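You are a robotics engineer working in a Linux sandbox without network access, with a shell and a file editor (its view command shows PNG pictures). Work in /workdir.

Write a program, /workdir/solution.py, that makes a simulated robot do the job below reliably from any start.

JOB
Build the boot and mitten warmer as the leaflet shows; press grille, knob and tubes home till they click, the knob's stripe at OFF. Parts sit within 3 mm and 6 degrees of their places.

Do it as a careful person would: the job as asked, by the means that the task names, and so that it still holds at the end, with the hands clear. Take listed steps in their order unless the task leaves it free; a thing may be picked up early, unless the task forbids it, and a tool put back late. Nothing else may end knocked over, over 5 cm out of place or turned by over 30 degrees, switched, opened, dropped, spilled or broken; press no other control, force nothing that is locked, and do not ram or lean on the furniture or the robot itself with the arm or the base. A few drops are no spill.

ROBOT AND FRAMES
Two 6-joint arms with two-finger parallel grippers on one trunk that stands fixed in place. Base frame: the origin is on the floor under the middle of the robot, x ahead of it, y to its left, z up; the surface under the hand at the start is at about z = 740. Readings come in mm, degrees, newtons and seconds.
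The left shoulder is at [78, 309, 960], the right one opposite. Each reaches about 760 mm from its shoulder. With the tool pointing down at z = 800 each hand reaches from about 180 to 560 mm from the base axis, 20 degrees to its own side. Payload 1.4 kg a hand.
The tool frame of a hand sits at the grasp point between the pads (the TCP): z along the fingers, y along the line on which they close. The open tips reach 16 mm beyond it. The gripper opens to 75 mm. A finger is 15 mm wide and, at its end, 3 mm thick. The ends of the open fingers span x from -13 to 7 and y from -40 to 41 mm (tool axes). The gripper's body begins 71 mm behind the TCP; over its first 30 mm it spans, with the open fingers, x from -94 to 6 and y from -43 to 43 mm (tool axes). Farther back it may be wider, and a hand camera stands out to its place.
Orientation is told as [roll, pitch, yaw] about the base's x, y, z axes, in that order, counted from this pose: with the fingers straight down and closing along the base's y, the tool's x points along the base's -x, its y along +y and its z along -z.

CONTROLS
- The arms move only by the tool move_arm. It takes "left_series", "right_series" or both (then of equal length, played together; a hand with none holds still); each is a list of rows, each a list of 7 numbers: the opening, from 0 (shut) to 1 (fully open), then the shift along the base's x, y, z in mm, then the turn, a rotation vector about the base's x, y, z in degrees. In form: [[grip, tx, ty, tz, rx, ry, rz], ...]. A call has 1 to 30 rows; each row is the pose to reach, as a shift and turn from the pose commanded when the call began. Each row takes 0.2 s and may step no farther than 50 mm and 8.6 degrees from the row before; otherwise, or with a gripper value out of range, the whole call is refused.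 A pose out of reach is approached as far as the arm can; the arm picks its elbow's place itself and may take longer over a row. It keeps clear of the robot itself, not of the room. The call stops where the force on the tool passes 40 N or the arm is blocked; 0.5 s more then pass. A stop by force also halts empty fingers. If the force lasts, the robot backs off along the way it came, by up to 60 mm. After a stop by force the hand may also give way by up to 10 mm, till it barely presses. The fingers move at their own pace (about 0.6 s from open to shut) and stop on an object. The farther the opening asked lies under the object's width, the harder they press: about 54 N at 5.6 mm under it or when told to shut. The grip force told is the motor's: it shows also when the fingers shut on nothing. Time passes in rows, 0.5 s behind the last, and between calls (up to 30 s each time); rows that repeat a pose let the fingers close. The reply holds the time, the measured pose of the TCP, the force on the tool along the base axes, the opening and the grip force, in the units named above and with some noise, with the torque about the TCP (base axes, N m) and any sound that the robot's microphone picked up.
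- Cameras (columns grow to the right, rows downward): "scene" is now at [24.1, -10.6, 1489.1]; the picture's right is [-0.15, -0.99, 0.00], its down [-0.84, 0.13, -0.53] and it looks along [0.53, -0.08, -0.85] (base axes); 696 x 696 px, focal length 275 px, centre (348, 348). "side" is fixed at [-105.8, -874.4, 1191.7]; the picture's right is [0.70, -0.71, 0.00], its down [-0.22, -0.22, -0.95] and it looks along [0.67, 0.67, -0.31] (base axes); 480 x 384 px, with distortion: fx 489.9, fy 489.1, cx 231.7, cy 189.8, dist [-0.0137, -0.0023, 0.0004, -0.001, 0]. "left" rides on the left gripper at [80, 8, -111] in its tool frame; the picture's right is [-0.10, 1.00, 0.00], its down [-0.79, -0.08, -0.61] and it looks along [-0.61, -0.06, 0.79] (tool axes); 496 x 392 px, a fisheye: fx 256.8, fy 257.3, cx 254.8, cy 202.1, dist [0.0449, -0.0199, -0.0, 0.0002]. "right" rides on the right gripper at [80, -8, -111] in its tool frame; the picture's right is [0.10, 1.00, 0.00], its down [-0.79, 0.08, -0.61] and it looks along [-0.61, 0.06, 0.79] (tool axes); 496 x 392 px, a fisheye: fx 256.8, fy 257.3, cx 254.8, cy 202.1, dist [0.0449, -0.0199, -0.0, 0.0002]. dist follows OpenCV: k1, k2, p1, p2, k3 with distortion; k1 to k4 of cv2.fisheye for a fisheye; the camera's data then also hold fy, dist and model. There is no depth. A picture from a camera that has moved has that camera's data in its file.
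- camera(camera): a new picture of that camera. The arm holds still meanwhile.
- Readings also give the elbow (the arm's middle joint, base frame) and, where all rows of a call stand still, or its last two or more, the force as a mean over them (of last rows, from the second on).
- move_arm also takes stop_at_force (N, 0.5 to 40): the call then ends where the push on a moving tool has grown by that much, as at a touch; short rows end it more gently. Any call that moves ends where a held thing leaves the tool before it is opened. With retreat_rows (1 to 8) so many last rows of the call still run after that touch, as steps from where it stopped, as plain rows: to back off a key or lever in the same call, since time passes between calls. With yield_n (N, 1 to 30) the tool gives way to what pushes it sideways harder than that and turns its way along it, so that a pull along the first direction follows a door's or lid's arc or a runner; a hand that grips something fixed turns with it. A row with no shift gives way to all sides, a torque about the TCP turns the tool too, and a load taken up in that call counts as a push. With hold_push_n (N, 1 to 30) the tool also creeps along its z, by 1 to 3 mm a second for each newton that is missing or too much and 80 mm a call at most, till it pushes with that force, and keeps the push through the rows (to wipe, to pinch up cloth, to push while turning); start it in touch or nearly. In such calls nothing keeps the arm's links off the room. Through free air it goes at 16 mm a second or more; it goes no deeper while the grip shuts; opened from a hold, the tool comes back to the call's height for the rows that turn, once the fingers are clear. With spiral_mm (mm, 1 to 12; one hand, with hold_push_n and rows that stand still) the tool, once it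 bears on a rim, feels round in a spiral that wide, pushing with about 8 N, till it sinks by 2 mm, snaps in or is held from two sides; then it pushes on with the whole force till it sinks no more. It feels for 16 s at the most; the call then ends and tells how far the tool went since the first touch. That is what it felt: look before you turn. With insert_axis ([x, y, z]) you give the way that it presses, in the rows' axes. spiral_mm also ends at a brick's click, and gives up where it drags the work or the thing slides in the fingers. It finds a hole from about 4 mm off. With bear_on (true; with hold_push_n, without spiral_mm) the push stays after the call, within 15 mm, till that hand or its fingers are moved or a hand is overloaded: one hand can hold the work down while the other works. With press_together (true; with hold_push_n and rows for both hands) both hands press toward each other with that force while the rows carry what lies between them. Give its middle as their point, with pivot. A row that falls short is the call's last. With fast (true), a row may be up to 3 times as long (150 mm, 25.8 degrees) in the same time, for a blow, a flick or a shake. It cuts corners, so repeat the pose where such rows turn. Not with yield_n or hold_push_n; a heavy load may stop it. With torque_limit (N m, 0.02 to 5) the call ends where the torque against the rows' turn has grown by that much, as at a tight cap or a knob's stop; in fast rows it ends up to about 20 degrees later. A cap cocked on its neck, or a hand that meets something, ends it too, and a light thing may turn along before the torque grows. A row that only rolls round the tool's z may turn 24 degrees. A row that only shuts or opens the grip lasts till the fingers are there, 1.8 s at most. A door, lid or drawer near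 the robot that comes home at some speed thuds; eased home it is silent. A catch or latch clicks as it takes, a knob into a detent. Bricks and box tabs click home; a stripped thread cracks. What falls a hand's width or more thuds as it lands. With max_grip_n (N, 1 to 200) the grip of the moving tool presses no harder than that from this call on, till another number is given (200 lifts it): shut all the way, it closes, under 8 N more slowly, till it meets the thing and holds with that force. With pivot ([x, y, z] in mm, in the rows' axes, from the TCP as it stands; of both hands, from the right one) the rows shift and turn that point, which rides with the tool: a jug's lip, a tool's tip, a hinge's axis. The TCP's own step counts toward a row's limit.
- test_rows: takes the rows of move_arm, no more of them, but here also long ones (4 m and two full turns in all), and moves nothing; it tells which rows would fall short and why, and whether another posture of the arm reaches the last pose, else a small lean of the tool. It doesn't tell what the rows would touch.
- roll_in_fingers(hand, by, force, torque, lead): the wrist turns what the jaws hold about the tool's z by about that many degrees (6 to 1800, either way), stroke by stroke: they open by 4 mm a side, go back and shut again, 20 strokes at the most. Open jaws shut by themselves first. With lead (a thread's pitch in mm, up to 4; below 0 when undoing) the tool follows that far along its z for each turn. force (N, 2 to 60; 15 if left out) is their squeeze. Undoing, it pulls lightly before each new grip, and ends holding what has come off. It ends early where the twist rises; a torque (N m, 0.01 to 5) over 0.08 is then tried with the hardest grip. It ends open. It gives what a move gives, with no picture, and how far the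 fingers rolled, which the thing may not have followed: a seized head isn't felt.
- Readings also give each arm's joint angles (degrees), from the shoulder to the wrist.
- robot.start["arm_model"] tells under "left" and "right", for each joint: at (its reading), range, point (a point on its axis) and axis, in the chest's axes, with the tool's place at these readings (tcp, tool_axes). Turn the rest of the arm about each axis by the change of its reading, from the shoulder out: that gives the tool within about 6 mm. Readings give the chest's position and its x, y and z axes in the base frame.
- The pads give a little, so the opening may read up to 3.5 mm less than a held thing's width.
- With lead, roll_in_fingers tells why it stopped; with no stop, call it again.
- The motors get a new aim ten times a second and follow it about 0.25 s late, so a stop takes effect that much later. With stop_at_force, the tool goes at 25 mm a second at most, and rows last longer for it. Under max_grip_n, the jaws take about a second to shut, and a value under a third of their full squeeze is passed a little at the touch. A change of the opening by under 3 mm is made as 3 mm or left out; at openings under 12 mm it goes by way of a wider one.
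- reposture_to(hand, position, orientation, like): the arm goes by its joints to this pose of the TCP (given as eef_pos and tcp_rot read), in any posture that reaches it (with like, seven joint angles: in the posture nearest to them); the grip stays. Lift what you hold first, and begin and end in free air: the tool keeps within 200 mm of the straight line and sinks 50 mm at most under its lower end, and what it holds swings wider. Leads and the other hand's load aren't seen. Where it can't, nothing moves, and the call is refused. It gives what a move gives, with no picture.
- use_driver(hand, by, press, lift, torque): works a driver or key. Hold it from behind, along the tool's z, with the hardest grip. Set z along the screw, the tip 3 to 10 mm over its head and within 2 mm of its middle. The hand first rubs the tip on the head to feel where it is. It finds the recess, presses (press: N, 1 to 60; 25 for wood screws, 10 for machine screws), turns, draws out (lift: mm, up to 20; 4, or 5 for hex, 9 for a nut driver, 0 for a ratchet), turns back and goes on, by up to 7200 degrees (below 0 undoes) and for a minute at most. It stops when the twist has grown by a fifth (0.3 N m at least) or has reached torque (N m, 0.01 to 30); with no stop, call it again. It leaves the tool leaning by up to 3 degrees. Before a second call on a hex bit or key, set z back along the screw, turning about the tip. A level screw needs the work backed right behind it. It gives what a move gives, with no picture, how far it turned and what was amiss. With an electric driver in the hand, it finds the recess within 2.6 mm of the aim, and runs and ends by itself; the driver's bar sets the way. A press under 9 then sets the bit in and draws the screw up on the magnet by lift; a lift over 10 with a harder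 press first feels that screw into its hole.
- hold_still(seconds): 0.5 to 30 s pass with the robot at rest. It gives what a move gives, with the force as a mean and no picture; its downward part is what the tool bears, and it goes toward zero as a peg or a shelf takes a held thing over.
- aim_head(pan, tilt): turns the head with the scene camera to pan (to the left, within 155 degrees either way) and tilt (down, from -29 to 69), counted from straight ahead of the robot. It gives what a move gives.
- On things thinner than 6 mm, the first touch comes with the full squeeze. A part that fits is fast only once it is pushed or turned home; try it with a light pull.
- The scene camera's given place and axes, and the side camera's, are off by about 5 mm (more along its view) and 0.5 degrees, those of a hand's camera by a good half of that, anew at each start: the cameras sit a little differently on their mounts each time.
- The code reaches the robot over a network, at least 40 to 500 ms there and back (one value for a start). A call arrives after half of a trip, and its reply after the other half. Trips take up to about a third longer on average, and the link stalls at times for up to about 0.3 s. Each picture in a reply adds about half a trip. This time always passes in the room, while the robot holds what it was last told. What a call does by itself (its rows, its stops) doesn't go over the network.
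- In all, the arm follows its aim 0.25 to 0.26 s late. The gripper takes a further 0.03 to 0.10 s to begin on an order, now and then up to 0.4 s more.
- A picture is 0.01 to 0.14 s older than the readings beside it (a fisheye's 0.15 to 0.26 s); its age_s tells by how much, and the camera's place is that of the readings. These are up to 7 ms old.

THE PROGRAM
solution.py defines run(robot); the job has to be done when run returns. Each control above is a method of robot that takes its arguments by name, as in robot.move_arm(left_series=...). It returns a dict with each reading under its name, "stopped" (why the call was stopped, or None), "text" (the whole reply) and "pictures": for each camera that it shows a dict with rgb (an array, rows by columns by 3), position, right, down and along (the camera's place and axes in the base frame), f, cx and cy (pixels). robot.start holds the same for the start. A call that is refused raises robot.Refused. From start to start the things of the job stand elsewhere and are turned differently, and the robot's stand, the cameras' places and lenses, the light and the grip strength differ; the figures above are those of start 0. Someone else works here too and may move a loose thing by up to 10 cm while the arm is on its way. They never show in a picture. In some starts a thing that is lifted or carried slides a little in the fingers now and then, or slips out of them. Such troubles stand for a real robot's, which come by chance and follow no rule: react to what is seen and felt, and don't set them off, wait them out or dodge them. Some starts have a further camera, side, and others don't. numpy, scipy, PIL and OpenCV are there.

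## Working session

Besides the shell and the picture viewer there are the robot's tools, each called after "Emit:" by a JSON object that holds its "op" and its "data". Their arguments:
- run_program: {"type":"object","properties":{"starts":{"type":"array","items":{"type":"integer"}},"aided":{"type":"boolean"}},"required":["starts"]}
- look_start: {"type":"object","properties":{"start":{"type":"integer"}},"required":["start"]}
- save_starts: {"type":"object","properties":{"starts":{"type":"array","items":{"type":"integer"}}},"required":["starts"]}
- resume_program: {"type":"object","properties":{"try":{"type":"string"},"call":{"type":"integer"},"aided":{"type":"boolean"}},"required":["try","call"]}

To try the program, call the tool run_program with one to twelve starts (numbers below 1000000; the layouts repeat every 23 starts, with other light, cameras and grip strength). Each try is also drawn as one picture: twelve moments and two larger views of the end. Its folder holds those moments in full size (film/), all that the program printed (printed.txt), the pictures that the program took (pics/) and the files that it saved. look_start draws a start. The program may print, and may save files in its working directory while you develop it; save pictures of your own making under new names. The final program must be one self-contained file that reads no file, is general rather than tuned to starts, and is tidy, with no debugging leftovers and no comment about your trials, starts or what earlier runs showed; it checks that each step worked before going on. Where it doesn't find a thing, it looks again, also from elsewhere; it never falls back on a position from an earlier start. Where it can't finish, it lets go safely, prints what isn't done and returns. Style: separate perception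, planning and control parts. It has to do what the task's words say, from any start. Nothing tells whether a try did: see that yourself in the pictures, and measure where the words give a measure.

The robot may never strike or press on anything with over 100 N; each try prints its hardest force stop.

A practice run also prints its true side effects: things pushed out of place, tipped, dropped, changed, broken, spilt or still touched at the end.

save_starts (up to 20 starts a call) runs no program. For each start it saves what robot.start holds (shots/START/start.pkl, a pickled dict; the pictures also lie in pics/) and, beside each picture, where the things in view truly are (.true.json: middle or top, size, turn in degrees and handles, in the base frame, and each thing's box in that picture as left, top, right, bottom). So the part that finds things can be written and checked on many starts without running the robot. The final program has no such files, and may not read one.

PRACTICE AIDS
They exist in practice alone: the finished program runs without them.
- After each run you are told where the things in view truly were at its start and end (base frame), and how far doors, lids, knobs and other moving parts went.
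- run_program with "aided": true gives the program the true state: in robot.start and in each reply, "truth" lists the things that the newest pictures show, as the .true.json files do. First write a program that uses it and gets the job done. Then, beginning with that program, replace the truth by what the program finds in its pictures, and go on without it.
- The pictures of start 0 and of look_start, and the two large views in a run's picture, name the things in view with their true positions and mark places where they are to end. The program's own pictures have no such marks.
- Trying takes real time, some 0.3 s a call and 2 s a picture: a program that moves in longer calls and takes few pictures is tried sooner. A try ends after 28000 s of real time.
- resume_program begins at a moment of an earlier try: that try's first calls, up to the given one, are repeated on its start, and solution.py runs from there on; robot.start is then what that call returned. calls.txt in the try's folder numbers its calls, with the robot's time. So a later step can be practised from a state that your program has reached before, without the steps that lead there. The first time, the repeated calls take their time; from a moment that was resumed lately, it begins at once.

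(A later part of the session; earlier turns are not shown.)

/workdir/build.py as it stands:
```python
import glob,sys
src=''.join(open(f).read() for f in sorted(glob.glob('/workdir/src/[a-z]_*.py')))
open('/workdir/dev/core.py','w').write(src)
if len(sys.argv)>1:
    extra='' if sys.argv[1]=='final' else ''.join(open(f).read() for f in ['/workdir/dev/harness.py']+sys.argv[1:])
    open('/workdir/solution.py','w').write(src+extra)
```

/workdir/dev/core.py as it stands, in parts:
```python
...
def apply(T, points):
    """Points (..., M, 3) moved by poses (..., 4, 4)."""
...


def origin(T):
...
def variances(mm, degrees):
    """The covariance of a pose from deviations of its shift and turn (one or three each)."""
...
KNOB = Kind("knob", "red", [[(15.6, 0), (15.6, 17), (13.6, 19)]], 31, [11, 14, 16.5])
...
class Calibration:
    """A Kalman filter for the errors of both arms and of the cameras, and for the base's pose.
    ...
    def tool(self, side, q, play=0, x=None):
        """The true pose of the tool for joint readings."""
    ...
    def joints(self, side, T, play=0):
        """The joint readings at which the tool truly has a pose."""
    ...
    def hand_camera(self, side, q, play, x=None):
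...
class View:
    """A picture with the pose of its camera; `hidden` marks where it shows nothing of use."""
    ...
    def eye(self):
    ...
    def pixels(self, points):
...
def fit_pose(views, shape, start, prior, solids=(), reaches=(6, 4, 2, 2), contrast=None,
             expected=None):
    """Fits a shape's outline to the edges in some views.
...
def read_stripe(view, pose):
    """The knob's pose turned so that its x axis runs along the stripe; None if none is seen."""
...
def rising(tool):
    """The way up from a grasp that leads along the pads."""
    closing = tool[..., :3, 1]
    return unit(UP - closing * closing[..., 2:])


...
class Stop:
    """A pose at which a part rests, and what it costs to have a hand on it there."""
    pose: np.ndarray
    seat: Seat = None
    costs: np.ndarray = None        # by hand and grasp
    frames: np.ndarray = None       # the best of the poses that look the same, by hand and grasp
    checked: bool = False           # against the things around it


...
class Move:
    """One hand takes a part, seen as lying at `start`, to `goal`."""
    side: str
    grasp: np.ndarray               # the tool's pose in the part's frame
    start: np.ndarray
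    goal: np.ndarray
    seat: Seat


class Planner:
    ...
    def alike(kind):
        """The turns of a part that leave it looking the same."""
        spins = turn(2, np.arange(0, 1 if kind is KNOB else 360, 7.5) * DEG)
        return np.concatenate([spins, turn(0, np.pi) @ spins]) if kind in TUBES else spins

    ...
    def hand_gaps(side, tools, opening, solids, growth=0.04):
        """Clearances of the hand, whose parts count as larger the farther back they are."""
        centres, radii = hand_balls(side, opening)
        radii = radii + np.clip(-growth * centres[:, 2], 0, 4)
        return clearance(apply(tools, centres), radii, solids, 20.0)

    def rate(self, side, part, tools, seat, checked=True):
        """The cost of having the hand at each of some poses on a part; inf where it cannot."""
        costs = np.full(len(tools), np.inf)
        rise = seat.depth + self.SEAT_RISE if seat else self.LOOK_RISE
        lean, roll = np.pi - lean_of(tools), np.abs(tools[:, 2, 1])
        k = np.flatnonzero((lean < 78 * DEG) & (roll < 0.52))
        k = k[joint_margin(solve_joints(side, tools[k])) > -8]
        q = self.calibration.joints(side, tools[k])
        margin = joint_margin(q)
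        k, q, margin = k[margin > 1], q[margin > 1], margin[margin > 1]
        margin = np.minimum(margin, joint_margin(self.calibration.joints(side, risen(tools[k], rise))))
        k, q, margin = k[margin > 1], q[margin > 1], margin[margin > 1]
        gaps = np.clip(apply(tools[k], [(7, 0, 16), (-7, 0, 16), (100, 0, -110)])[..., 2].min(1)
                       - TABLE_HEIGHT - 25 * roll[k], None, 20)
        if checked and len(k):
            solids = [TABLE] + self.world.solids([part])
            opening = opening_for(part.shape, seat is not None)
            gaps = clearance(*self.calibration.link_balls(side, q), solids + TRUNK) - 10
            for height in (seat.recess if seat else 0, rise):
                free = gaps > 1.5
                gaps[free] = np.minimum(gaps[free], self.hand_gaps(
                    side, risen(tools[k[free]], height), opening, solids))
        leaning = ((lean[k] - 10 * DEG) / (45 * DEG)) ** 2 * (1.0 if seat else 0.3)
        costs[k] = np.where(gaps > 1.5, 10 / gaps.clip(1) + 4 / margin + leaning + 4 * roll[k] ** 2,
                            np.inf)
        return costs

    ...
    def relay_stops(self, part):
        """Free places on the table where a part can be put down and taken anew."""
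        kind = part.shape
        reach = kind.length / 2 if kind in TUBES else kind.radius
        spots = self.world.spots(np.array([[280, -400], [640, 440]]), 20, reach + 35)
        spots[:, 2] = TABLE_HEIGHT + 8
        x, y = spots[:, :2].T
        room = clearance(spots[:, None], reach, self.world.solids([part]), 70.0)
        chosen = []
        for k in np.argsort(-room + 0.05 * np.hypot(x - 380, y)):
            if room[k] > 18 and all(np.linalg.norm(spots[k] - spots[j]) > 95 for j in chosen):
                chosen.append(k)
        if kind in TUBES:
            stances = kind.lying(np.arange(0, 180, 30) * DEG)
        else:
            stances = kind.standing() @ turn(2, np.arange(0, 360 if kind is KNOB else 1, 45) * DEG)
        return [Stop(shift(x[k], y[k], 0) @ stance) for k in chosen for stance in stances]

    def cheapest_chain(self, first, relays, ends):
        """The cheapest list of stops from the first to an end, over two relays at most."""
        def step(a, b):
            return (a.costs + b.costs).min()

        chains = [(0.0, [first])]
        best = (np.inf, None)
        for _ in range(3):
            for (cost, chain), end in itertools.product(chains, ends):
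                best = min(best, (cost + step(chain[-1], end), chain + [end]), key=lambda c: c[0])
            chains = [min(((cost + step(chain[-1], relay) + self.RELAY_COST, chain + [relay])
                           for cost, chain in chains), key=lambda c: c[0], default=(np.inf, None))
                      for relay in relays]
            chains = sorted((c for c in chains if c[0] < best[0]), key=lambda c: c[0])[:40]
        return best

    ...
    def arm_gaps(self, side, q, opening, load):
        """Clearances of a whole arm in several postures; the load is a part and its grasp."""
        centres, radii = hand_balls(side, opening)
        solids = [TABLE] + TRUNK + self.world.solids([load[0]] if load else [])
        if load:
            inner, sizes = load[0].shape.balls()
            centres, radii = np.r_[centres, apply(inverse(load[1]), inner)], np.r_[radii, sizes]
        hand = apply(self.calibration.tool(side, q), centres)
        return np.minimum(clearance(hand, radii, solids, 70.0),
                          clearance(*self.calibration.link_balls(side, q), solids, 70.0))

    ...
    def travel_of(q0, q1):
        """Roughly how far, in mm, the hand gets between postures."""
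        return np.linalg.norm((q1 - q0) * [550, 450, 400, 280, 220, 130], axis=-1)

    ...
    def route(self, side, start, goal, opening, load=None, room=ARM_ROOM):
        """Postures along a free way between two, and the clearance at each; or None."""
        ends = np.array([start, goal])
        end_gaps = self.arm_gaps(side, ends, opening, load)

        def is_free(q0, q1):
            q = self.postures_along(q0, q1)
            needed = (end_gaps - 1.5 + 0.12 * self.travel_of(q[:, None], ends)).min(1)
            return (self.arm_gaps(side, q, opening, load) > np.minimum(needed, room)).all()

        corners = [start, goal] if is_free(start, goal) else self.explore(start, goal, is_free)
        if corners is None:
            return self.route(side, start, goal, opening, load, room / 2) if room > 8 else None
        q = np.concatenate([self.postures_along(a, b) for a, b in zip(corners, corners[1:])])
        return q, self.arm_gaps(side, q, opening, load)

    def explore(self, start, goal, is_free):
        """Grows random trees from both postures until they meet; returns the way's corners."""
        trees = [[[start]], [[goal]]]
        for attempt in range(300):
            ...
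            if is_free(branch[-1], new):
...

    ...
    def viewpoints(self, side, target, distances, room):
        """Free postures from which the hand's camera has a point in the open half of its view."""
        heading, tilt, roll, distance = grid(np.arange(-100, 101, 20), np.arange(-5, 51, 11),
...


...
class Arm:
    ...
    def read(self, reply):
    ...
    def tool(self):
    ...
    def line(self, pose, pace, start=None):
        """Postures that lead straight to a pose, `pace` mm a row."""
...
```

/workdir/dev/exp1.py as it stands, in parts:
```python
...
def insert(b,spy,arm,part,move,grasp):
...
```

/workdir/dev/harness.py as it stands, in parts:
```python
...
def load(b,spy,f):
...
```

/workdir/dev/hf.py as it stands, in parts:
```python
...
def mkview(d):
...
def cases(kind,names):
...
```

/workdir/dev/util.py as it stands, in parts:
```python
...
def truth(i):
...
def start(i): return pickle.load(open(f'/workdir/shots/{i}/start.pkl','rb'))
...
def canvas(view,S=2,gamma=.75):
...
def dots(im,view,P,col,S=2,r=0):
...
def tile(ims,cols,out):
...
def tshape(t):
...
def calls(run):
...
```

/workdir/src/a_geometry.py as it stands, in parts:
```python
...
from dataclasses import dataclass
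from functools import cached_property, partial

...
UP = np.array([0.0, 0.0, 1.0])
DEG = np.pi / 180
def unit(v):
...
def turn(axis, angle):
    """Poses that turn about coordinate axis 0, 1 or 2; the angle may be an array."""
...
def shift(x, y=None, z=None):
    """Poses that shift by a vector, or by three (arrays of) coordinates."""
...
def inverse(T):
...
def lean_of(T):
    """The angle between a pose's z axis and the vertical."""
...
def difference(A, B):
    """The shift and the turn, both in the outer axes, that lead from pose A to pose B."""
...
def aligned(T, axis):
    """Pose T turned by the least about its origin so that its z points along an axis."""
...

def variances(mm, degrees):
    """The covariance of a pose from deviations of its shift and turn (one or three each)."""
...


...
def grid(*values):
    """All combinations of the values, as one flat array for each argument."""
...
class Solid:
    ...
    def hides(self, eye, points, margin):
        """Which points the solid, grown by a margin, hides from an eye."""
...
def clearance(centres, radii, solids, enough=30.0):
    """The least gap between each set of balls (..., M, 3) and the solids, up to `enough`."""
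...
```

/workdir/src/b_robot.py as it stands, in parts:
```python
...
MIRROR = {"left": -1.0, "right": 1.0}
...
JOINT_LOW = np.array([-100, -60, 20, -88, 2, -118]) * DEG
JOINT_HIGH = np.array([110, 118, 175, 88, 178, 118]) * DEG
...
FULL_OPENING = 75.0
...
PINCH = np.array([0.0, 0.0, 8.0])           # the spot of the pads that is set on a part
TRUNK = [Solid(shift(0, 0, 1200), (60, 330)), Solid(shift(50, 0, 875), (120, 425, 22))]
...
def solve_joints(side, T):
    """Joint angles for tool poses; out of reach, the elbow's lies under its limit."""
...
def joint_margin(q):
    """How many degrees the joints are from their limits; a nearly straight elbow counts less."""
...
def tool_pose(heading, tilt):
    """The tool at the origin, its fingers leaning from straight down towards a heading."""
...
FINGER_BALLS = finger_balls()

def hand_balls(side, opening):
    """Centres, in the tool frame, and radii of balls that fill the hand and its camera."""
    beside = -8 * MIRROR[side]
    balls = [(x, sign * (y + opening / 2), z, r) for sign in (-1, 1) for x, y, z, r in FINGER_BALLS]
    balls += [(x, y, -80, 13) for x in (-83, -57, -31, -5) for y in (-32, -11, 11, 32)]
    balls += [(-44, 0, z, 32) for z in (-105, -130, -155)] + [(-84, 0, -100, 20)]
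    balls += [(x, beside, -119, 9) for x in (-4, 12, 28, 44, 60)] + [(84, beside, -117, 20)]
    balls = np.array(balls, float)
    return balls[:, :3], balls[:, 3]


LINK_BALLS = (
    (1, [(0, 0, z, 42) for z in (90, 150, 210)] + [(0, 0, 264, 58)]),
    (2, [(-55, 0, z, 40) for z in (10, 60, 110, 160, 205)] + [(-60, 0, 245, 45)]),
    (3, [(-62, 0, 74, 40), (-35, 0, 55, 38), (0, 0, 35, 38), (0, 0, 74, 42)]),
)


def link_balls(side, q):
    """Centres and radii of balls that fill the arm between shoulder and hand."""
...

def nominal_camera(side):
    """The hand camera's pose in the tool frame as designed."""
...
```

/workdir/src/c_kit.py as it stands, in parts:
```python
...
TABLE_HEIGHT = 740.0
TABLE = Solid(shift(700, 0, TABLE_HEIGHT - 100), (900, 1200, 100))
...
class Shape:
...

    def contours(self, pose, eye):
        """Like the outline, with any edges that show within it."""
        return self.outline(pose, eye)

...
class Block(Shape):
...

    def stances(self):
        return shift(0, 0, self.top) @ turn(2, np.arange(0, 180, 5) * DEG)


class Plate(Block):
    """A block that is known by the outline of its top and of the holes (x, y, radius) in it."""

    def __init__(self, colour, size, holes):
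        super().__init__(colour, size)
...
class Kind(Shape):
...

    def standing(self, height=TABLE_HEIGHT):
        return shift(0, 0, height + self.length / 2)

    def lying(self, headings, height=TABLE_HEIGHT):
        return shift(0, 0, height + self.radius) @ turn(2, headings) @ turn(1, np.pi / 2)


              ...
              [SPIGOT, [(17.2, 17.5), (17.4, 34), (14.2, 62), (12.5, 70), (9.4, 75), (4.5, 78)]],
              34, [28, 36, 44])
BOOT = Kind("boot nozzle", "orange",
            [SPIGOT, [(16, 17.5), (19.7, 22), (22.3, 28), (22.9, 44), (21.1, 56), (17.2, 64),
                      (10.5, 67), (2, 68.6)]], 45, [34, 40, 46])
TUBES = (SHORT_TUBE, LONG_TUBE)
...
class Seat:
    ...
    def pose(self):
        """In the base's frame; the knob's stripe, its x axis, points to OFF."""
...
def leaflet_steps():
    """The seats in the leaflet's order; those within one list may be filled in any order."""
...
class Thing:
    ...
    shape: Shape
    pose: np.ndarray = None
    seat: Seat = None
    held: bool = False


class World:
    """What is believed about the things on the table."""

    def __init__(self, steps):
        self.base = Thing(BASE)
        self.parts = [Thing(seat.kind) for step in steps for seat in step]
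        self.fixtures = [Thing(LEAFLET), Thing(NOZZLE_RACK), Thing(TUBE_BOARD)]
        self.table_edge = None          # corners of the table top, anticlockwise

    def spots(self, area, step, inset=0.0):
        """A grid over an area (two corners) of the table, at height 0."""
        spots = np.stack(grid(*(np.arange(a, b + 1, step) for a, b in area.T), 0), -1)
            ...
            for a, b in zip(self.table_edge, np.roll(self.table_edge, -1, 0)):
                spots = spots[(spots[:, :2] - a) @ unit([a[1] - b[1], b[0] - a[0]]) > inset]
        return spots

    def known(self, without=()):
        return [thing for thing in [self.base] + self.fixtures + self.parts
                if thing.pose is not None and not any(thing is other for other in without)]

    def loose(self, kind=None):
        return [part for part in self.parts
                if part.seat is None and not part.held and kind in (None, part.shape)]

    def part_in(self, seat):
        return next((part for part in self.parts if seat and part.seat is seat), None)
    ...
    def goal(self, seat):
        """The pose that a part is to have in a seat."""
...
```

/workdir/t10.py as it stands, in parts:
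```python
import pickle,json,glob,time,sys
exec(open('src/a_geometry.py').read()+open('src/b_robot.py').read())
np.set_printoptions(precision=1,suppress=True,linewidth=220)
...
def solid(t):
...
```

View /workdir/view/a.png

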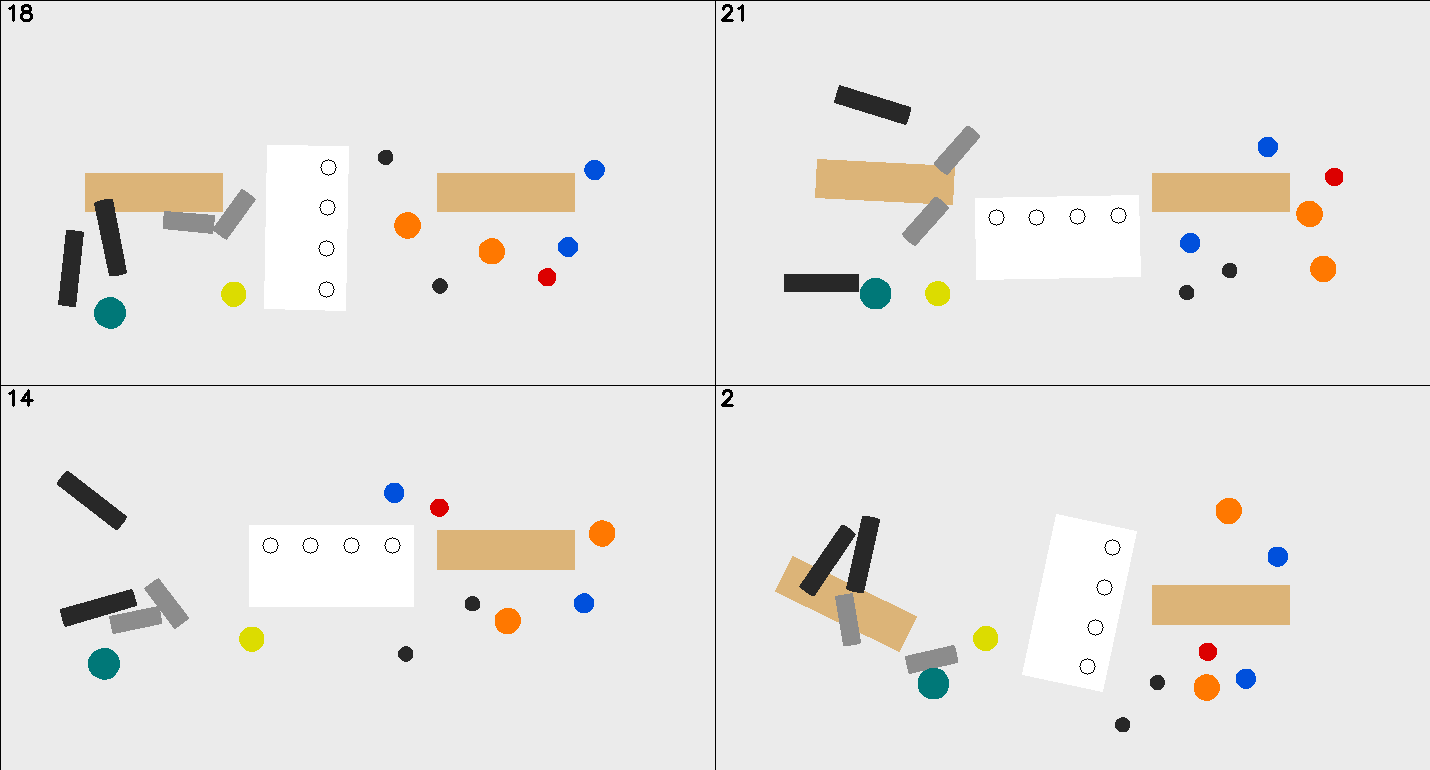

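```bash
cd /workdir; ls runs/016_start21/*.jpg; python - <<'E'
import sys; sys.path.insert(0,'/workdir/dev')
from util import *
st=pickle.load(open('runs/016_start21/state42.pkl','rb'))
for T,seat,b in st['things']:
    if T is not None and abs(T[2,2])<.9: print(origin(T),T[:3,2])
C=calls('016_start21')
for n,(name,kw,r) in enumerate(C):
    if 42<=n<=60 and name=='camera':
        print(n,[(t['name'],t['centre'],t['tilt'],t['yaw']) for t in r['truth'] if 'short' in t['name']])
E
python dev/sheet.py view/a.png 2 0.7 runs/016_start21/v05[0-9]*.jpg
```

```text
runs/016_start21/v004_0_re.jpg
runs/016_start21/v053_0_pick.jpg
runs/016_start21/v056_0_held.jpg
runs/016_start21/v068_0_seated.jpg
runs/016_start21/v071_0_re.jpg
[815.44 175.12 872.63] [ 0.49 -0.11  0.86]
[496.69 262.03 762.22] [-0.72  0.68 -0.14]
[702.62 354.26 759.45] [ 0.33  0.95 -0.03]
[387.69 454.42 757.1 ] [-0.06  1.    0.  ]
44 [('short air tube', [498.0, 268.0, 762.0], 82, 48.0), ('short air tube', [509.0, 79.0, 820.0], 0, 9.0)]
56 [('short air tube', [508.0, -2.0, 845.0], 1, 96.0), ('short air tube', [509.0, 79.0, 820.0], 0, 9.0)]
58 [('short air tube', [512.0, -3.0, 851.0], 14, 96.0), ('short air tube', [509.0, 79.0, 820.0], 0, 9.0)]
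```

View /workdir/view/a.png

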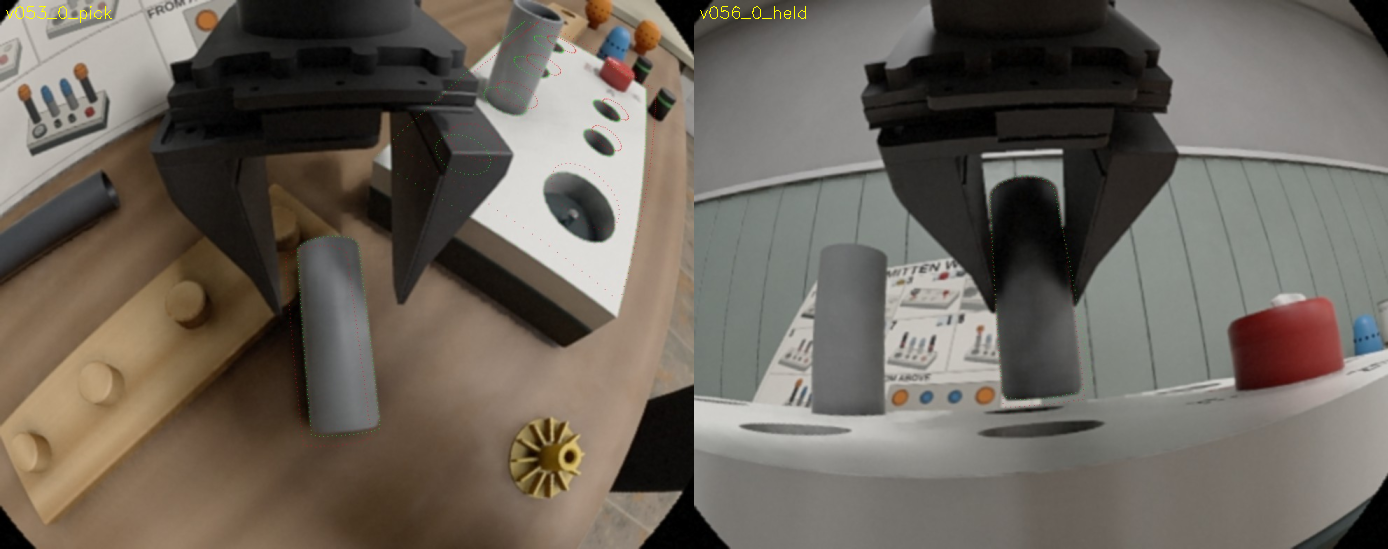

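```bash
cd /workdir; cat > /tmp/k.py <<'E'
import sys;sys.path.insert(0,'/workdir/dev')
from hf import *
ims=[]
for kind in ('loose','held','seated'):
  for c in cases(kind,['knob']):
    v=mkview(c[3]);pose=c[4]
    f=fit_pose([v],KNOB,pose,variances(4,1),reaches=(9,6,4,2,2));T=read_stripe(v,f.pose)
    S=4;im=canvas(v,S)
    if T is not None: dots(im,v,apply(T,[(r,0,9.5) for r in range(0,14,2)]),(0,255,0),S,1)
    u=v.pixels(origin(f.pose)).astype(int);h=38
    ims.append(cv2.copyMakeBorder(im,h*S,h*S,h*S,h*S,0)[u[1]*S:(u[1]+2*h)*S,u[0]*S:(u[0]+2*h)*S][::-1,::-1]);print(kind,c[0],c[1])
v=View(calls('016_start21')[56][2]['pictures']['left'],np.eye(4));ims.append(canvas(v,3)[330:630,100:400][::-1,::-1])
tile(ims[:3]+ims[-7:],5,'view/a.png')
E
python /tmp/k.py
```

```text
loose 011_start21 174
loose 011_start4 165
held 011_start21 186
held 011_start21 187
held 011_start21 203
held 011_start21 219
held 011_start21 235
held 011_start4 176
held 011_start4 177
held 011_start4 193
held 011_start4 209
held 011_start4 225
seated 011_start21 250
seated 011_start4 240
```

View /workdir/view/a.png

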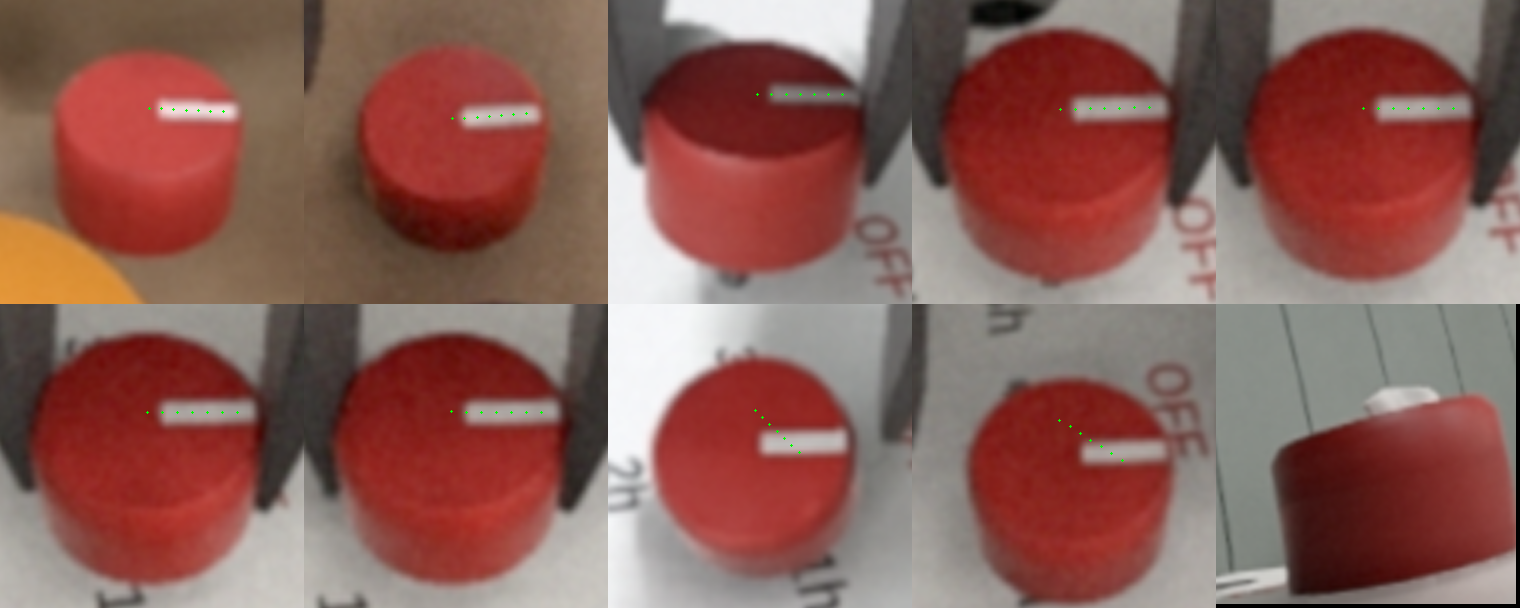

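```bash
cd /workdir; mkdir -p old; cp -r src old/src_ctx4; python - <<'E'
import re
def sub(f,a,b,n=1):
    s=open(f).read();assert s.count(a)>=1,(f,a);open(f,'w').write(s.replace(a,b,n))
# geometry
sub('src/a_geometry.py','''def variances(mm, degrees):''','''def spun_like(T, model):
    """Pose T turned about its own z until it differs least from another pose."""
    return shift(origin(T) - origin(model)) @ aligned(model, T[:3, 2])


def variances(mm, degrees):''')
# robot
s=open('src/b_robot.py').read()
i=s.index('def hand_balls');j=s.index('LINK_BALLS = (')
k=s.index('def nominal_camera')
cam=s[k:]
new=cam+'''

def hand_balls(side, opening):
    """Centres, in the tool frame, and radii of balls that fill the hand and its camera.

    With several openings, there is a set of centres for each.
    """
    fingers = np.r_[FINGER_BALLS, FINGER_BALLS * [1, -1, 1, 1]]
    body = [(x, y, -80, 13) for x in (-83, -57, -31, -5) for y in (-32, -11, 11, 32)]
    body += [(-44, 0, z, 32) for z in (-105, -130, -155)] + [(-84, 0, -100, 20)]
    body += [(x, -8 * MIRROR[side], -119, 9) for x in (-4, 12, 28, 44, 60)]
    camera = apply(nominal_camera(side), np.stack(grid([-6, 6], [-6, 6], [-14, -2]), -1))
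    balls = np.r_[fingers, body, np.c_[camera, np.full(8, 7.5)]]
    apart = np.zeros((len(balls), 3))
    apart[:len(fingers), 1] = np.sign(fingers[:, 1]) / 2
    return balls[:, :3] + np.multiply.outer(opening, apart), balls[:, 3]


'''
open('src/b_robot.py','w').write((s[:i]+new+s[j:k]).rstrip()+'\n')
# kit
f='src/c_kit.py'
sub(f,'34, [28, 36, 44])','34, [28, 36, 44, 53])')
sub(f,'45, [34, 40, 46])','45, [34, 40, 46, 53])')
sub(f,'''    def lying(self, headings, height=TABLE_HEIGHT):
        return shift(0, 0, height + self.radius) @ turn(2, headings) @ turn(1, np.pi / 2)
''','''    def lying(self, headings):
        return shift(0, 0, TABLE_HEIGHT + self.radius) @ turn(2, headings) @ turn(1, np.pi / 2)

    def stances(self):
        """How the part is laid out at first, over the origin."""
        return self.standing()[None]

    def fallen_stances(self):
        if self.length > 2 * self.radius:
            return self.lying(np.arange(0, 360, 10) * DEG)
        return self.standing()[None] @ turn(0, np.pi)
''')
sub(f,'''    def standing(self, height=TABLE_HEIGHT):
        return shift(0, 0, height + self.length / 2)''','''    def standing(self):
        return shift(0, 0, TABLE_HEIGHT + self.length / 2)''')
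sub(f,'''    def contours(self, pose, eye):
        """The outline, the near mouth''','''    def stances(self):
        return shift(0, 0, 2) @ self.lying(np.arange(0, 180, 7.5) * DEG)

    def fallen_stances(self):
        return self.standing()[None]

    def contours(self, pose, eye):
        """The outline, the near mouth''')
sub(f,'''    pose: np.ndarray = None
    seat: Seat = None
    held: bool = False
''','''    pose: np.ndarray = None
    doubt: np.ndarray = None        # the covariance of its pose, once measured from close by
    last_place: np.ndarray = None   # where it was before it was lost
    seat: Seat = None
    held: bool = False
    clicked: bool = False

    def rest_at(self, pose, seat=None):
        self.pose, self.seat, self.doubt, self.held, self.clicked = pose, seat, None, False, False

    def lose(self):
        if self.pose is not None:
            self.last_place = origin(self.pose)
        self.rest_at(None)
''')
sub(f,'''        """A grid over an area (two corners) of the table, at height 0."""''','''        """A grid over an area (two corners) of the table, with heights above the table."""''')
sub(f,'''> inset]
        return spots
''','''> inset]
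        return spots

    def raised(self, spots):
        """The same spots, set on top of the base or the boards where these lie."""
        spots = spots.copy()
        for thing in self.known(self.parts):
            if isinstance(thing.shape, Block):
                local = np.abs(apply(inverse(thing.pose), spots))
                spots[(local < thing.shape.half)[:, :2].all(1), 2] = thing.shape.top - TABLE_HEIGHT
        return spots
''')
sub(f,'''        """A grid over an area (two corners) of the table, with heights above the table."""''','''        """A grid over an area (two corners) of the table, at height 0."""''')
sub(f,'''    def known(self, without=()):
        return [thing for thing in [self.base] + self.fixtures + self.parts
                if thing.pose is not None and not any(thing is other for other in without)]''','''    def known(self, without=()):
        return [thing for thing in [self.base] + self.fixtures + self.parts
                if thing.pose is not None and thing not in without]''')
E
cat > src/g_planning.py <<'E'


# ======================================================================================
# Planning: how to take a part, where to put it down, and the way there
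# ======================================================================================

PARKED = np.array([-55, 0, 92, 78, 90, 0]) * DEG
ARM_ROOM = 25.0         # kept around an arm on its way
LOOK_RISE = 30.0        # how far over a part the hand stops to look at it
SEAT_RISE = 12.0        # how far over the rim of its seat a part stops to be looked at


def rising(tool):
    """The way up from a grasp that leads along the pads."""
    closing = tool[..., :3, 1]
    return unit(UP - closing * closing[..., 2:])


def risen(tool, by):
    return shift(by * rising(tool)) @ tool


def hand_gaps(side, tools, openings, solids, growth=0.03):
    """Clearances of the hand, whose parts count as larger the farther back they are."""
    centres, radii = hand_balls(side, openings)
    radii = radii + np.clip(-growth * centres[..., 2], 0, 3)
    return clearance(apply(tools, centres), radii, solids, 20.0)


class Grasps:
    """The ways in which the hand fits on a kind of part: tool poses in the part's frame.

    Makeshift grasps, with the fingertips or askew, only serve to move it to a better place.
    """

    def __init__(self, kind, makeshift):
        if kind in TUBES:
            rows = [grid(np.arange(-90, 91, 6), kind.holds, 0, 0, 0)]
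            more = grid(np.r_[-90:-41:12, 42:91:12], kind.holds[::2], 0, [0, -18, 18, -36, 36], [3, 6])
        else:
            spins = np.arange(0, 360, 7.5) if kind is KNOB else 0
            tilts = np.arange(-40, 61, 5) if kind is KNOB else np.r_[-40:40:5, 40:91:2.5]
            rows = [grid(tilts, kind.holds, spins, 0, 0)]
            more = grid(tilts[tilts > 30], kind.holds[-2:], spins, 0, 5)
        tilt, hold, spin, skew, short = np.concatenate(rows + [more] * makeshift, 1)
        poses = (shift(0, 0, hold) @ turn(0, skew * DEG) @ tool_pose(spin * DEG, tilt * DEG)
                 @ shift(0, 0, -PINCH[2] - short))
        openings = (kind.width + 26 * np.abs(np.sin(skew * DEG))) / np.cos(skew * DEG) + 12 - short / 2
        gaps = np.min([hand_gaps(side, poses, openings, kind.solids(np.eye(4)), 0)
                       for side in MIRROR], 0)
        costs = (4 / (gaps.clip(0) + 1) + (0.02 if kind in TUBES else 0.08) * (hold - hold.min())
                 + (short > 0) * (5 + short / 2 + np.abs(skew) / 6))
        fits = gaps > 2
        self.poses, self.openings, self.costs = poses[fits], openings[fits], costs[fits]
        self.sure = short[fits] == 0


@dataclass(eq=False)
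class Stop:
    """A pose at which a part rests, and what it costs to have a hand on it there."""
    pose: np.ndarray
    seat: Seat = None
    costs: np.ndarray = None        # by hand and grasp
    frames: np.ndarray = None       # the best of the poses that look the same, by hand and grasp
    checked: bool = False           # against the things around it


@dataclass
class Move:
    """One hand takes a part, seen as lying at `start`, to `goal`."""
    part: Thing
    cost: float
    side: str
    grasp: np.ndarray               # the tool's pose in the part's frame
    opening: float                  # the least with which the fingers pass the part
    sure: bool
    start: np.ndarray
    goal: np.ndarray
    seat: Seat


class GraspPlanner:
    RELAY_COST = 2.5
    HIGH_COST = 14.0

    def __init__(self, world, calibration):
        self.world, self.calibration = world, calibration
        self.grasps = cache(Grasps)
        self.failures = []          # tool poses at which something went wrong

    @staticmethod
    def alike(kind):
        """The turns of a part that leave it looking the same."""
        spins = turn(2, np.arange(0, 1 if kind is KNOB else 360, 7.5) * DEG)
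        return np.concatenate([spins, turn(0, np.pi) @ spins]) if kind in TUBES else spins

    # ---- one hand on one part ----

    def rate(self, side, part, tools, openings, seat, checked=True):
        """The cost of having the hand at each of some poses on a part; inf where it cannot."""
        costs = np.full(len(tools), np.inf)
        rise = seat.depth + SEAT_RISE if seat else LOOK_RISE
        lean, roll = (np.pi - lean_of(tools)) / DEG, np.abs(tools[:, 2, 1])
        k = np.flatnonzero((lean < 78) & (roll < 0.52))
        k = k[joint_margin(solve_joints(side, tools[k])) > -8]
        q = self.calibration.joints(side, tools[k])
        margin = np.minimum(joint_margin(q),
                            joint_margin(self.calibration.joints(side, risen(tools[k], rise))))
        k, q, margin = k[margin > 1], q[margin > 1], margin[margin > 1]
        openings = np.broadcast_to(openings, len(tools))[k]
        lowest = apply(tools[k], [(7, 0, 16), (-7, 0, 16), (95, 0, -112)])[..., 2].min(1)
        gaps = np.minimum(lowest - TABLE_HEIGHT - (openings / 2 + 3) * roll[k], 20)
        if checked and len(k):
            solids = [TABLE] + self.world.solids([part])
            gaps = clearance(*self.calibration.link_balls(side, q), solids + TRUNK) - 10
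            for height in (seat.recess if seat else 0, rise):
                free = gaps > 1.5
                gaps[free] = np.minimum(gaps[free], hand_gaps(
                    side, risen(tools[k[free]], height), openings[free], solids))
        leaning = ((lean[k] - 10) / 45) ** 2 * (1.0 if seat else 0.3)
        if seat:
            leaning += ((lean[k] - 54).clip(0) / 8) ** 2
        costs[k] = np.where(gaps > 1.5, 10 / gaps.clip(1) + 4 / margin + leaning + 4 * roll[k] ** 2,
                            np.inf)
        for failure in self.failures if len(k) else ():
            apart = difference(failure, tools[k]) / np.repeat([25, 15 * DEG], 3)
            costs[k] += 4 * np.exp(-0.5 * (apart ** 2).sum(1))
        return costs

    def assess(self, part, grasps, stop, checked=True):
        frames = stop.pose @ self.alike(part.shape)
        tools = (frames[:, None] @ grasps.poses).reshape(-1, 4, 4)
        openings = np.tile(grasps.openings, len(frames))
        costs = np.array([self.rate(side, part, tools, openings, stop.seat, checked)
                          for side in MIRROR]).reshape(2, len(frames), -1)
        stop.costs, stop.frames = costs.min(1) + grasps.costs / 2, frames[costs.argmin(1)]
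        stop.checked = checked
        if stop.seat:
            stop.costs[:, ~grasps.sure] = np.inf
        return stop

    def widest_opening(self, side, part, tool, least):
        """An opening that leaves the fingers more room around a part, if its neighbours allow."""
        openings = np.minimum(least + np.array([0, 3, 6, 9]), FULL_OPENING)
        gaps = hand_gaps(side, tool, openings, [TABLE] + self.world.solids([part]))
        return openings[gaps >= min(gaps[0] - 0.5, 4)].max()

    def put_down_pose(self, side, part, grasp, opening, stop):
        """The cost of putting a part, held as it is, down at a stop, and the pose to give it."""
        frames = stop.pose @ self.alike(part.shape)
        costs = self.rate(side, part, frames @ grasp, opening, stop.seat)
        return costs.min(), frames[costs.argmin()]

    # ---- sequences of moves ----

    def relay_stops(self, part):
        """Free places on the table where a part can be put down and taken anew."""
        kind = part.shape
        lying = kind in TUBES or lean_of(part.pose) > 40 * DEG
        reach = kind.length / 2 if lying else kind.radius
        spots = self.world.spots(np.array([[280, -500], [640, 500]]), 20, reach + 45)
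        spots[:, 2] = TABLE_HEIGHT + 8
        x, y = spots[:, :2].T
        room = clearance(spots[:, None], reach, self.world.solids([part]), 70.0)
        chosen = []
        for k in np.argsort(-room + 0.05 * np.hypot(x - 400, y)):
            if room[k] > 18 and all(np.linalg.norm(spots[k] - spots[j]) > 95 for j in chosen):
                chosen.append(k)
        stances = []
        if kind not in TUBES:
            stances += list(kind.standing() @ turn(2, np.arange(0, 360 if kind is KNOB else 1, 45) * DEG))
        if lying and kind.length > 2 * kind.radius:
            stances += list(kind.lying(np.arange(0, 180 if kind in TUBES else 360, 30) * DEG))
        return [Stop(shift(x[k], y[k], 0) @ stance) for k in chosen[:14] for stance in stances]

    def cheapest_chain(self, first, relays, ends):
        """The cheapest list of stops from the first to an end, over two relays at most."""
        def step(a, b):
            return (a.costs + b.costs).min()

        chains = [(0.0, [first])]
        best = (np.inf, None)
        for _ in range(3):
            for (cost, chain), end in itertools.product(chains, ends):
                best = min(best, (cost + step(chain[-1], end), chain + [end]), key=lambda c: c[0])
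            chains = [min(((cost + step(chain[-1], relay) + self.RELAY_COST, chain + [relay])
                           for cost, chain in chains), key=lambda c: c[0], default=(np.inf, None))
                      for relay in relays]
            chains = sorted((c for c in chains if c[0] < best[0]), key=lambda c: c[0])[:40]
        return best

    def chain_move(self, part, seats, grasps):
        """The first move of the best way into one of some seats, or, with none, to a free place."""
        first = self.assess(part, grasps, Stop(part.pose))
        if not np.isfinite(first.costs).any():
            return None
        ends = [self.assess(part, grasps, Stop(self.world.goal(seat), seat)) for seat in seats]
        cost, chain = self.cheapest_chain(first, [], ends)
        least = first.costs.min() + min((end.costs.min() for end in ends), default=0)
        if cost > least + self.RELAY_COST + 3:
            relays = [self.assess(part, grasps, stop, False) for stop in self.relay_stops(part)
                      if np.linalg.norm(origin(stop.pose) - origin(part.pose)) > (0 if seats else 100)]
            while True:
                cost, chain = self.cheapest_chain(first, *((relays, ends) if seats else ([], relays)))
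                unchecked = [stop for stop in chain or () if not stop.checked]
                if not unchecked:
                    break
                self.assess(part, grasps, unchecked[0])
        return chain and self.move_between(part, cost, grasps, first, chain[1])

    @staticmethod
    def move_between(part, cost, grasps, first, second):
        hand, k = np.unravel_index((first.costs + second.costs).argmin(), first.costs.shape)
        return Move(part, cost, list(MIRROR)[hand], grasps.poses[k], grasps.openings[k],
                    grasps.sure[k], first.frames[hand, k], second.frames[hand, k], second.seat)

    def next_move(self, parts, seats):
        """The best first move that gets one of some parts nearer to a seat; None if there is none."""
        moves = []
        for makeshift in (False, True):
            if all(move.cost > self.HIGH_COST for move in moves):
                moves += filter(None, (self.chain_move(part, seats, self.grasps(part.shape, makeshift))
                                       for part in parts))
        return min(moves, key=lambda move: move.cost, default=None)

    def clearing_move(self, part):
        """A move that takes the nearest loose neighbour, if it can be had, away from a part."""
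        centres, radii = part.shape.balls()

        def gap(other):
            return clearance(apply(part.pose, centres), radii, other.shape.solids(other.pose), 99.0)

        others = [other for other in self.world.loose() if other is not part and other.pose is not None]
        moves = (self.next_move([other], []) for other in sorted(others, key=gap) if gap(other) < 70)
        return next(filter(None, moves), None)

    def pressing_move(self, part):
        """A grasp on a part that is in its seat; None if there is none."""
        grasps = self.grasps(part.shape, False)
        stop = self.assess(part, grasps, Stop(self.world.goal(part.seat), part.seat))
        cost = stop.costs.min()
        return self.move_between(part, cost, grasps, stop, stop) if np.isfinite(cost) else None


class PathPlanner:
    def __init__(self, world, calibration):
        self.world, self.calibration = world, calibration
        self.random = np.random.default_rng(0)

    # ---- ways through the air ----

    def arm_gaps(self, side, q, opening, load):
        """Clearances of a whole arm in several postures; the load is a part and its grasp."""
        centres, radii = hand_balls(side, opening)
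        solids = [TABLE] + TRUNK + self.world.solids([load[0]] if load else [])
        if load:
            inner, sizes = load[0].shape.balls()
            centres, radii = np.r_[centres, apply(inverse(load[1]), inner)], np.r_[radii, sizes]
        hand = apply(self.calibration.tool(side, q), centres)
        return np.minimum(clearance(hand, radii, solids, 70.0),
                          clearance(*self.calibration.link_balls(side, q), solids, 70.0))

    @staticmethod
    def travel_of(q0, q1):
        """Roughly how far, in mm, the hand gets between postures."""
        return np.linalg.norm((q1 - q0) * [550, 450, 400, 280, 220, 130], axis=-1)

    def postures_along(self, q0, q1):
        return np.linspace(q0, q1, int(self.travel_of(q0, q1) / 10) + 2)

    def route(self, side, start, goal, opening, load=None, room=ARM_ROOM):
        """Postures along a free way between two, and the clearance at each; or None."""
        ends = np.array([start, goal])
        end_gaps = self.arm_gaps(side, ends, opening, load)

        def is_free(q0, q1):
            q = self.postures_along(q0, q1)
            needed = (end_gaps - 1.5 + 0.12 * self.travel_of(q[:, None], ends)).min(1)
            return (self.arm_gaps(side, q, opening, load) > np.minimum(needed, room)).all()

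        corners = [start, goal] if is_free(start, goal) else self.explore(start, goal, is_free)
        if corners is None:
            return self.route(side, start, goal, opening, load, room / 2) if room > 8 else None
        q = np.concatenate([self.postures_along(a, b) for a, b in zip(corners, corners[1:])])
        return q, self.arm_gaps(side, q, opening, load)

    def explore(self, start, goal, is_free):
        """Grows random trees from both postures until they meet; returns the way's corners."""
        trees = [[[start]], [[goal]]]
        for attempt in range(300):
            mine, other = trees[attempt % 2], trees[1 - attempt % 2]
            aim = mine[0][0] + self.random.uniform(0, 0.6) * (other[0][0] - mine[0][0])
            aim = aim + self.random.normal([0, -22, 3, 10, 0, 0], [15, 15, 18, 18, 15, 20]) * DEG
            aim = np.clip(aim, JOINT_LOW + 5 * DEG, JOINT_HIGH - 5 * DEG)
            branch = min(mine, key=lambda way: self.travel_of(way[-1], aim))
            share = min(1, self.random.uniform(40, 250) / self.travel_of(branch[-1], aim))
            new = branch[-1] + share * (aim - branch[-1])
            if is_free(branch[-1], new):
                mine.append(branch + [new])
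                meeting = min(other, key=lambda way: self.travel_of(way[-1], new))
                if is_free(new, meeting[-1]):
                    way = mine[-1] + meeting[::-1]
                    return self.shortened(way[::-1] if attempt % 2 else way, is_free)
        return None

    @staticmethod
    def shortened(way, is_free):
        corners, k = [way[0]], 0
        while k < len(way) - 1:
            k = next(j for j in range(len(way) - 1, k, -1) if j == k + 1 or is_free(way[k], way[j]))
            corners.append(way[k])
        return corners

    # ---- places to look from ----

    def viewpoints(self, side, target, distances, room):
        """Free postures from which the hand's camera has a point in the open half of its view."""
        heading, tilt, roll, distance = grid(np.arange(-140, 141, 20), np.arange(-38, 63, 11),
                                             [-25, 0, 25], distances)
        sight = nominal_camera(side) @ turn(0, 14 * DEG) @ shift(0, 0, distance)
        tools = turn(2, heading * DEG) @ turn(0, roll * DEG) @ tool_pose(0, tilt * DEG)
        tools = shift(target - origin(tools @ sight)) @ tools
        q = self.calibration.joints(side, tools)
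        q = q[joint_margin(q) > 5]
        return q[self.arm_gaps(side, q, FULL_OPENING, None) > room] if len(q) else q

    def viewpoint(self, side, thing, near, unlike=()):
        """A posture, near a given one, with a clear and steep view of a thing; or None.

        It keeps away from the postures in `unlike`, and the hand stays over all loose parts.
        """
        target = origin(thing.pose)
        q = self.viewpoints(side, target, (220, 260, 310), 45)
        q = q[origin(self.calibration.tool(side, q))[:, 2] > TABLE_HEIGHT + 110] if len(q) else q
        if not len(q):
            return None
        eyes = origin(self.calibration.hand_camera(side, q, 0))
        costs = (0.5 * self.travel_of(q, near) + 400 * (1 - unit(eyes - target)[:, 2])
                 + np.linalg.norm(eyes - target, axis=1))
        for other in unlike:
            costs += 400 * np.exp(-(self.travel_of(q, other) / 150) ** 2)
        points = np.concatenate([solid.corners()[::3] for solid in thing.shape.solids(thing.pose)])
        solids = self.world.solids([thing])
        best = np.argsort(costs)[:40]
        hidden = [np.any([solid.hides(eye, points, -1) for solid in solids], 0).mean()
                  for eye in eyes[best]]
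        return q[best[(costs[best] + 500 * np.array(hidden)).argmin()]]
E
sed -i 's/^from functools import cached_property, partial/from functools import cache, cached_property, partial/' src/a_geometry.py
python --version
cat > dev/p.py <<'E'
import sys; sys.path.insert(0,'/workdir/dev')
from util import *
def make(i):
    steps=leaflet_steps();w=World(steps);cal=Calibration()
    for t in truth(i):
        s,T=tshape(t)
        th=[x for x in [w.base]+w.fixtures+w.parts if x.shape is s and x.pose is None][0];th.pose=T
    return steps,w,cal
def desc(T): return f"{180-lean_of(T)/DEG:.0f}"
def plan_all(steps,w,cal):
    P=GraspPlanner(w,cal);line=[]
    for step in steps:
        seats=list(step)
        while seats:
            parts=[p for p in w.loose(seats[0].kind) if p.pose is not None]
            if not parts: line.append('MISSING');break
            s=parts[0].shape.name[:3]+':';c=None
            for n in range(6):
                m=P.next_move(parts,seats)
                if m is None: m=P.clearing_move(parts[0]);s+='[clear]'
                if m is None: break
                c=c or m.cost
                s+=f"{m.side[0].upper()}{'' if m.sure else '*'}{desc(m.start@m.grasp)}>{desc(m.goal@m.grasp)}"+('' if m.seat else ',');m.part.pose=m.goal
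                if m.seat: break
            if m is None or not m.seat: s+='FAIL';st=seats[0];p=parts[0];p.pose=w.goal(st)
            else: st=m.seat;p=m.part
            p.seat=st;seats.remove(st)
            if st.clicks and P.pressing_move(p) is None: s+='NOPRESS'
            if c is None or c>6 or 'NOPRESS' in s or 'FAIL' in s: line.append(s+f"({c or 0:.0f})")
    return ' '.join(line)
if __name__=='__main__':
  for i in map(int,sys.argv[1:]):
    t0=time.time();r=plan_all(*make(i));print(i,f'{time.time()-t0:.0f}s',r,flush=True)
E
python build.py; export OMP_NUM_THREADS=1; (python dev/p.py 0 1 2 3 4 5 6 7 8 9 10 11 > /tmp/pa.txt &  python dev/p.py 12 13 14 15 16 17 18 19 20 21 22 > /tmp/pb.txt; wait); cat /tmp/pa.txt /tmp/pb.txt
```

```text
Python 3.13.15
0 11s sho:L40>42(6) sho:L15>0,R48>42(14)
1 8s sho:L24>24,L48>42(12) sho:L*8>0,R48>42(19)
2 4s gri:L40>40(7) lon:L19>24,R42>48(10)
3 4s 
4 4s gri:L25>25(7)
5 6s sho:L14>12,R48>42(12) lon:L18>18,R48>42(10)
6 6s sho:L25>66(9) lon:L0>0,R48>42(10)
7 5s sho:L24>66(7)
8 4s 
9 7s sho:R52>48(6) sho:L12>12,L36>54(11) lon:L19>18,R48>42(11) boo:R*63>63,L40>40(24)
10 3s 
11 6s gri:L0>0,R52>52(14) kno:R0>0,L40>40(11) sho:L36>54(7) sho:L24>66(7) lon:L48>48,R36>54(12)
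12 9s sho:L*22>0,L36>54(21) lon:L48>48,R36>54(13)
13 8s sho:L8>0,R48>42(11) lon:L0>0,R48>42(11)
14 3s boo:R35>35,L35>35(7)
15 5s gri:L25>25(7) sho:L48>42(7)
16 9s gri:L25>25(7) sho:[clear]FAIL(0) lon:L54>54,R36>54(18)
17 3s boo:R30>30,L35>35(7)
18 14s sho:L15>0,L48>42(14)
19 3s lon:L37>54(9)
20 3s sho:L54>36(7) boo:R63>63(8)
21 6s sho:L45>54(9) lon:L*23>0,R48>42(20)
22 4s 
```

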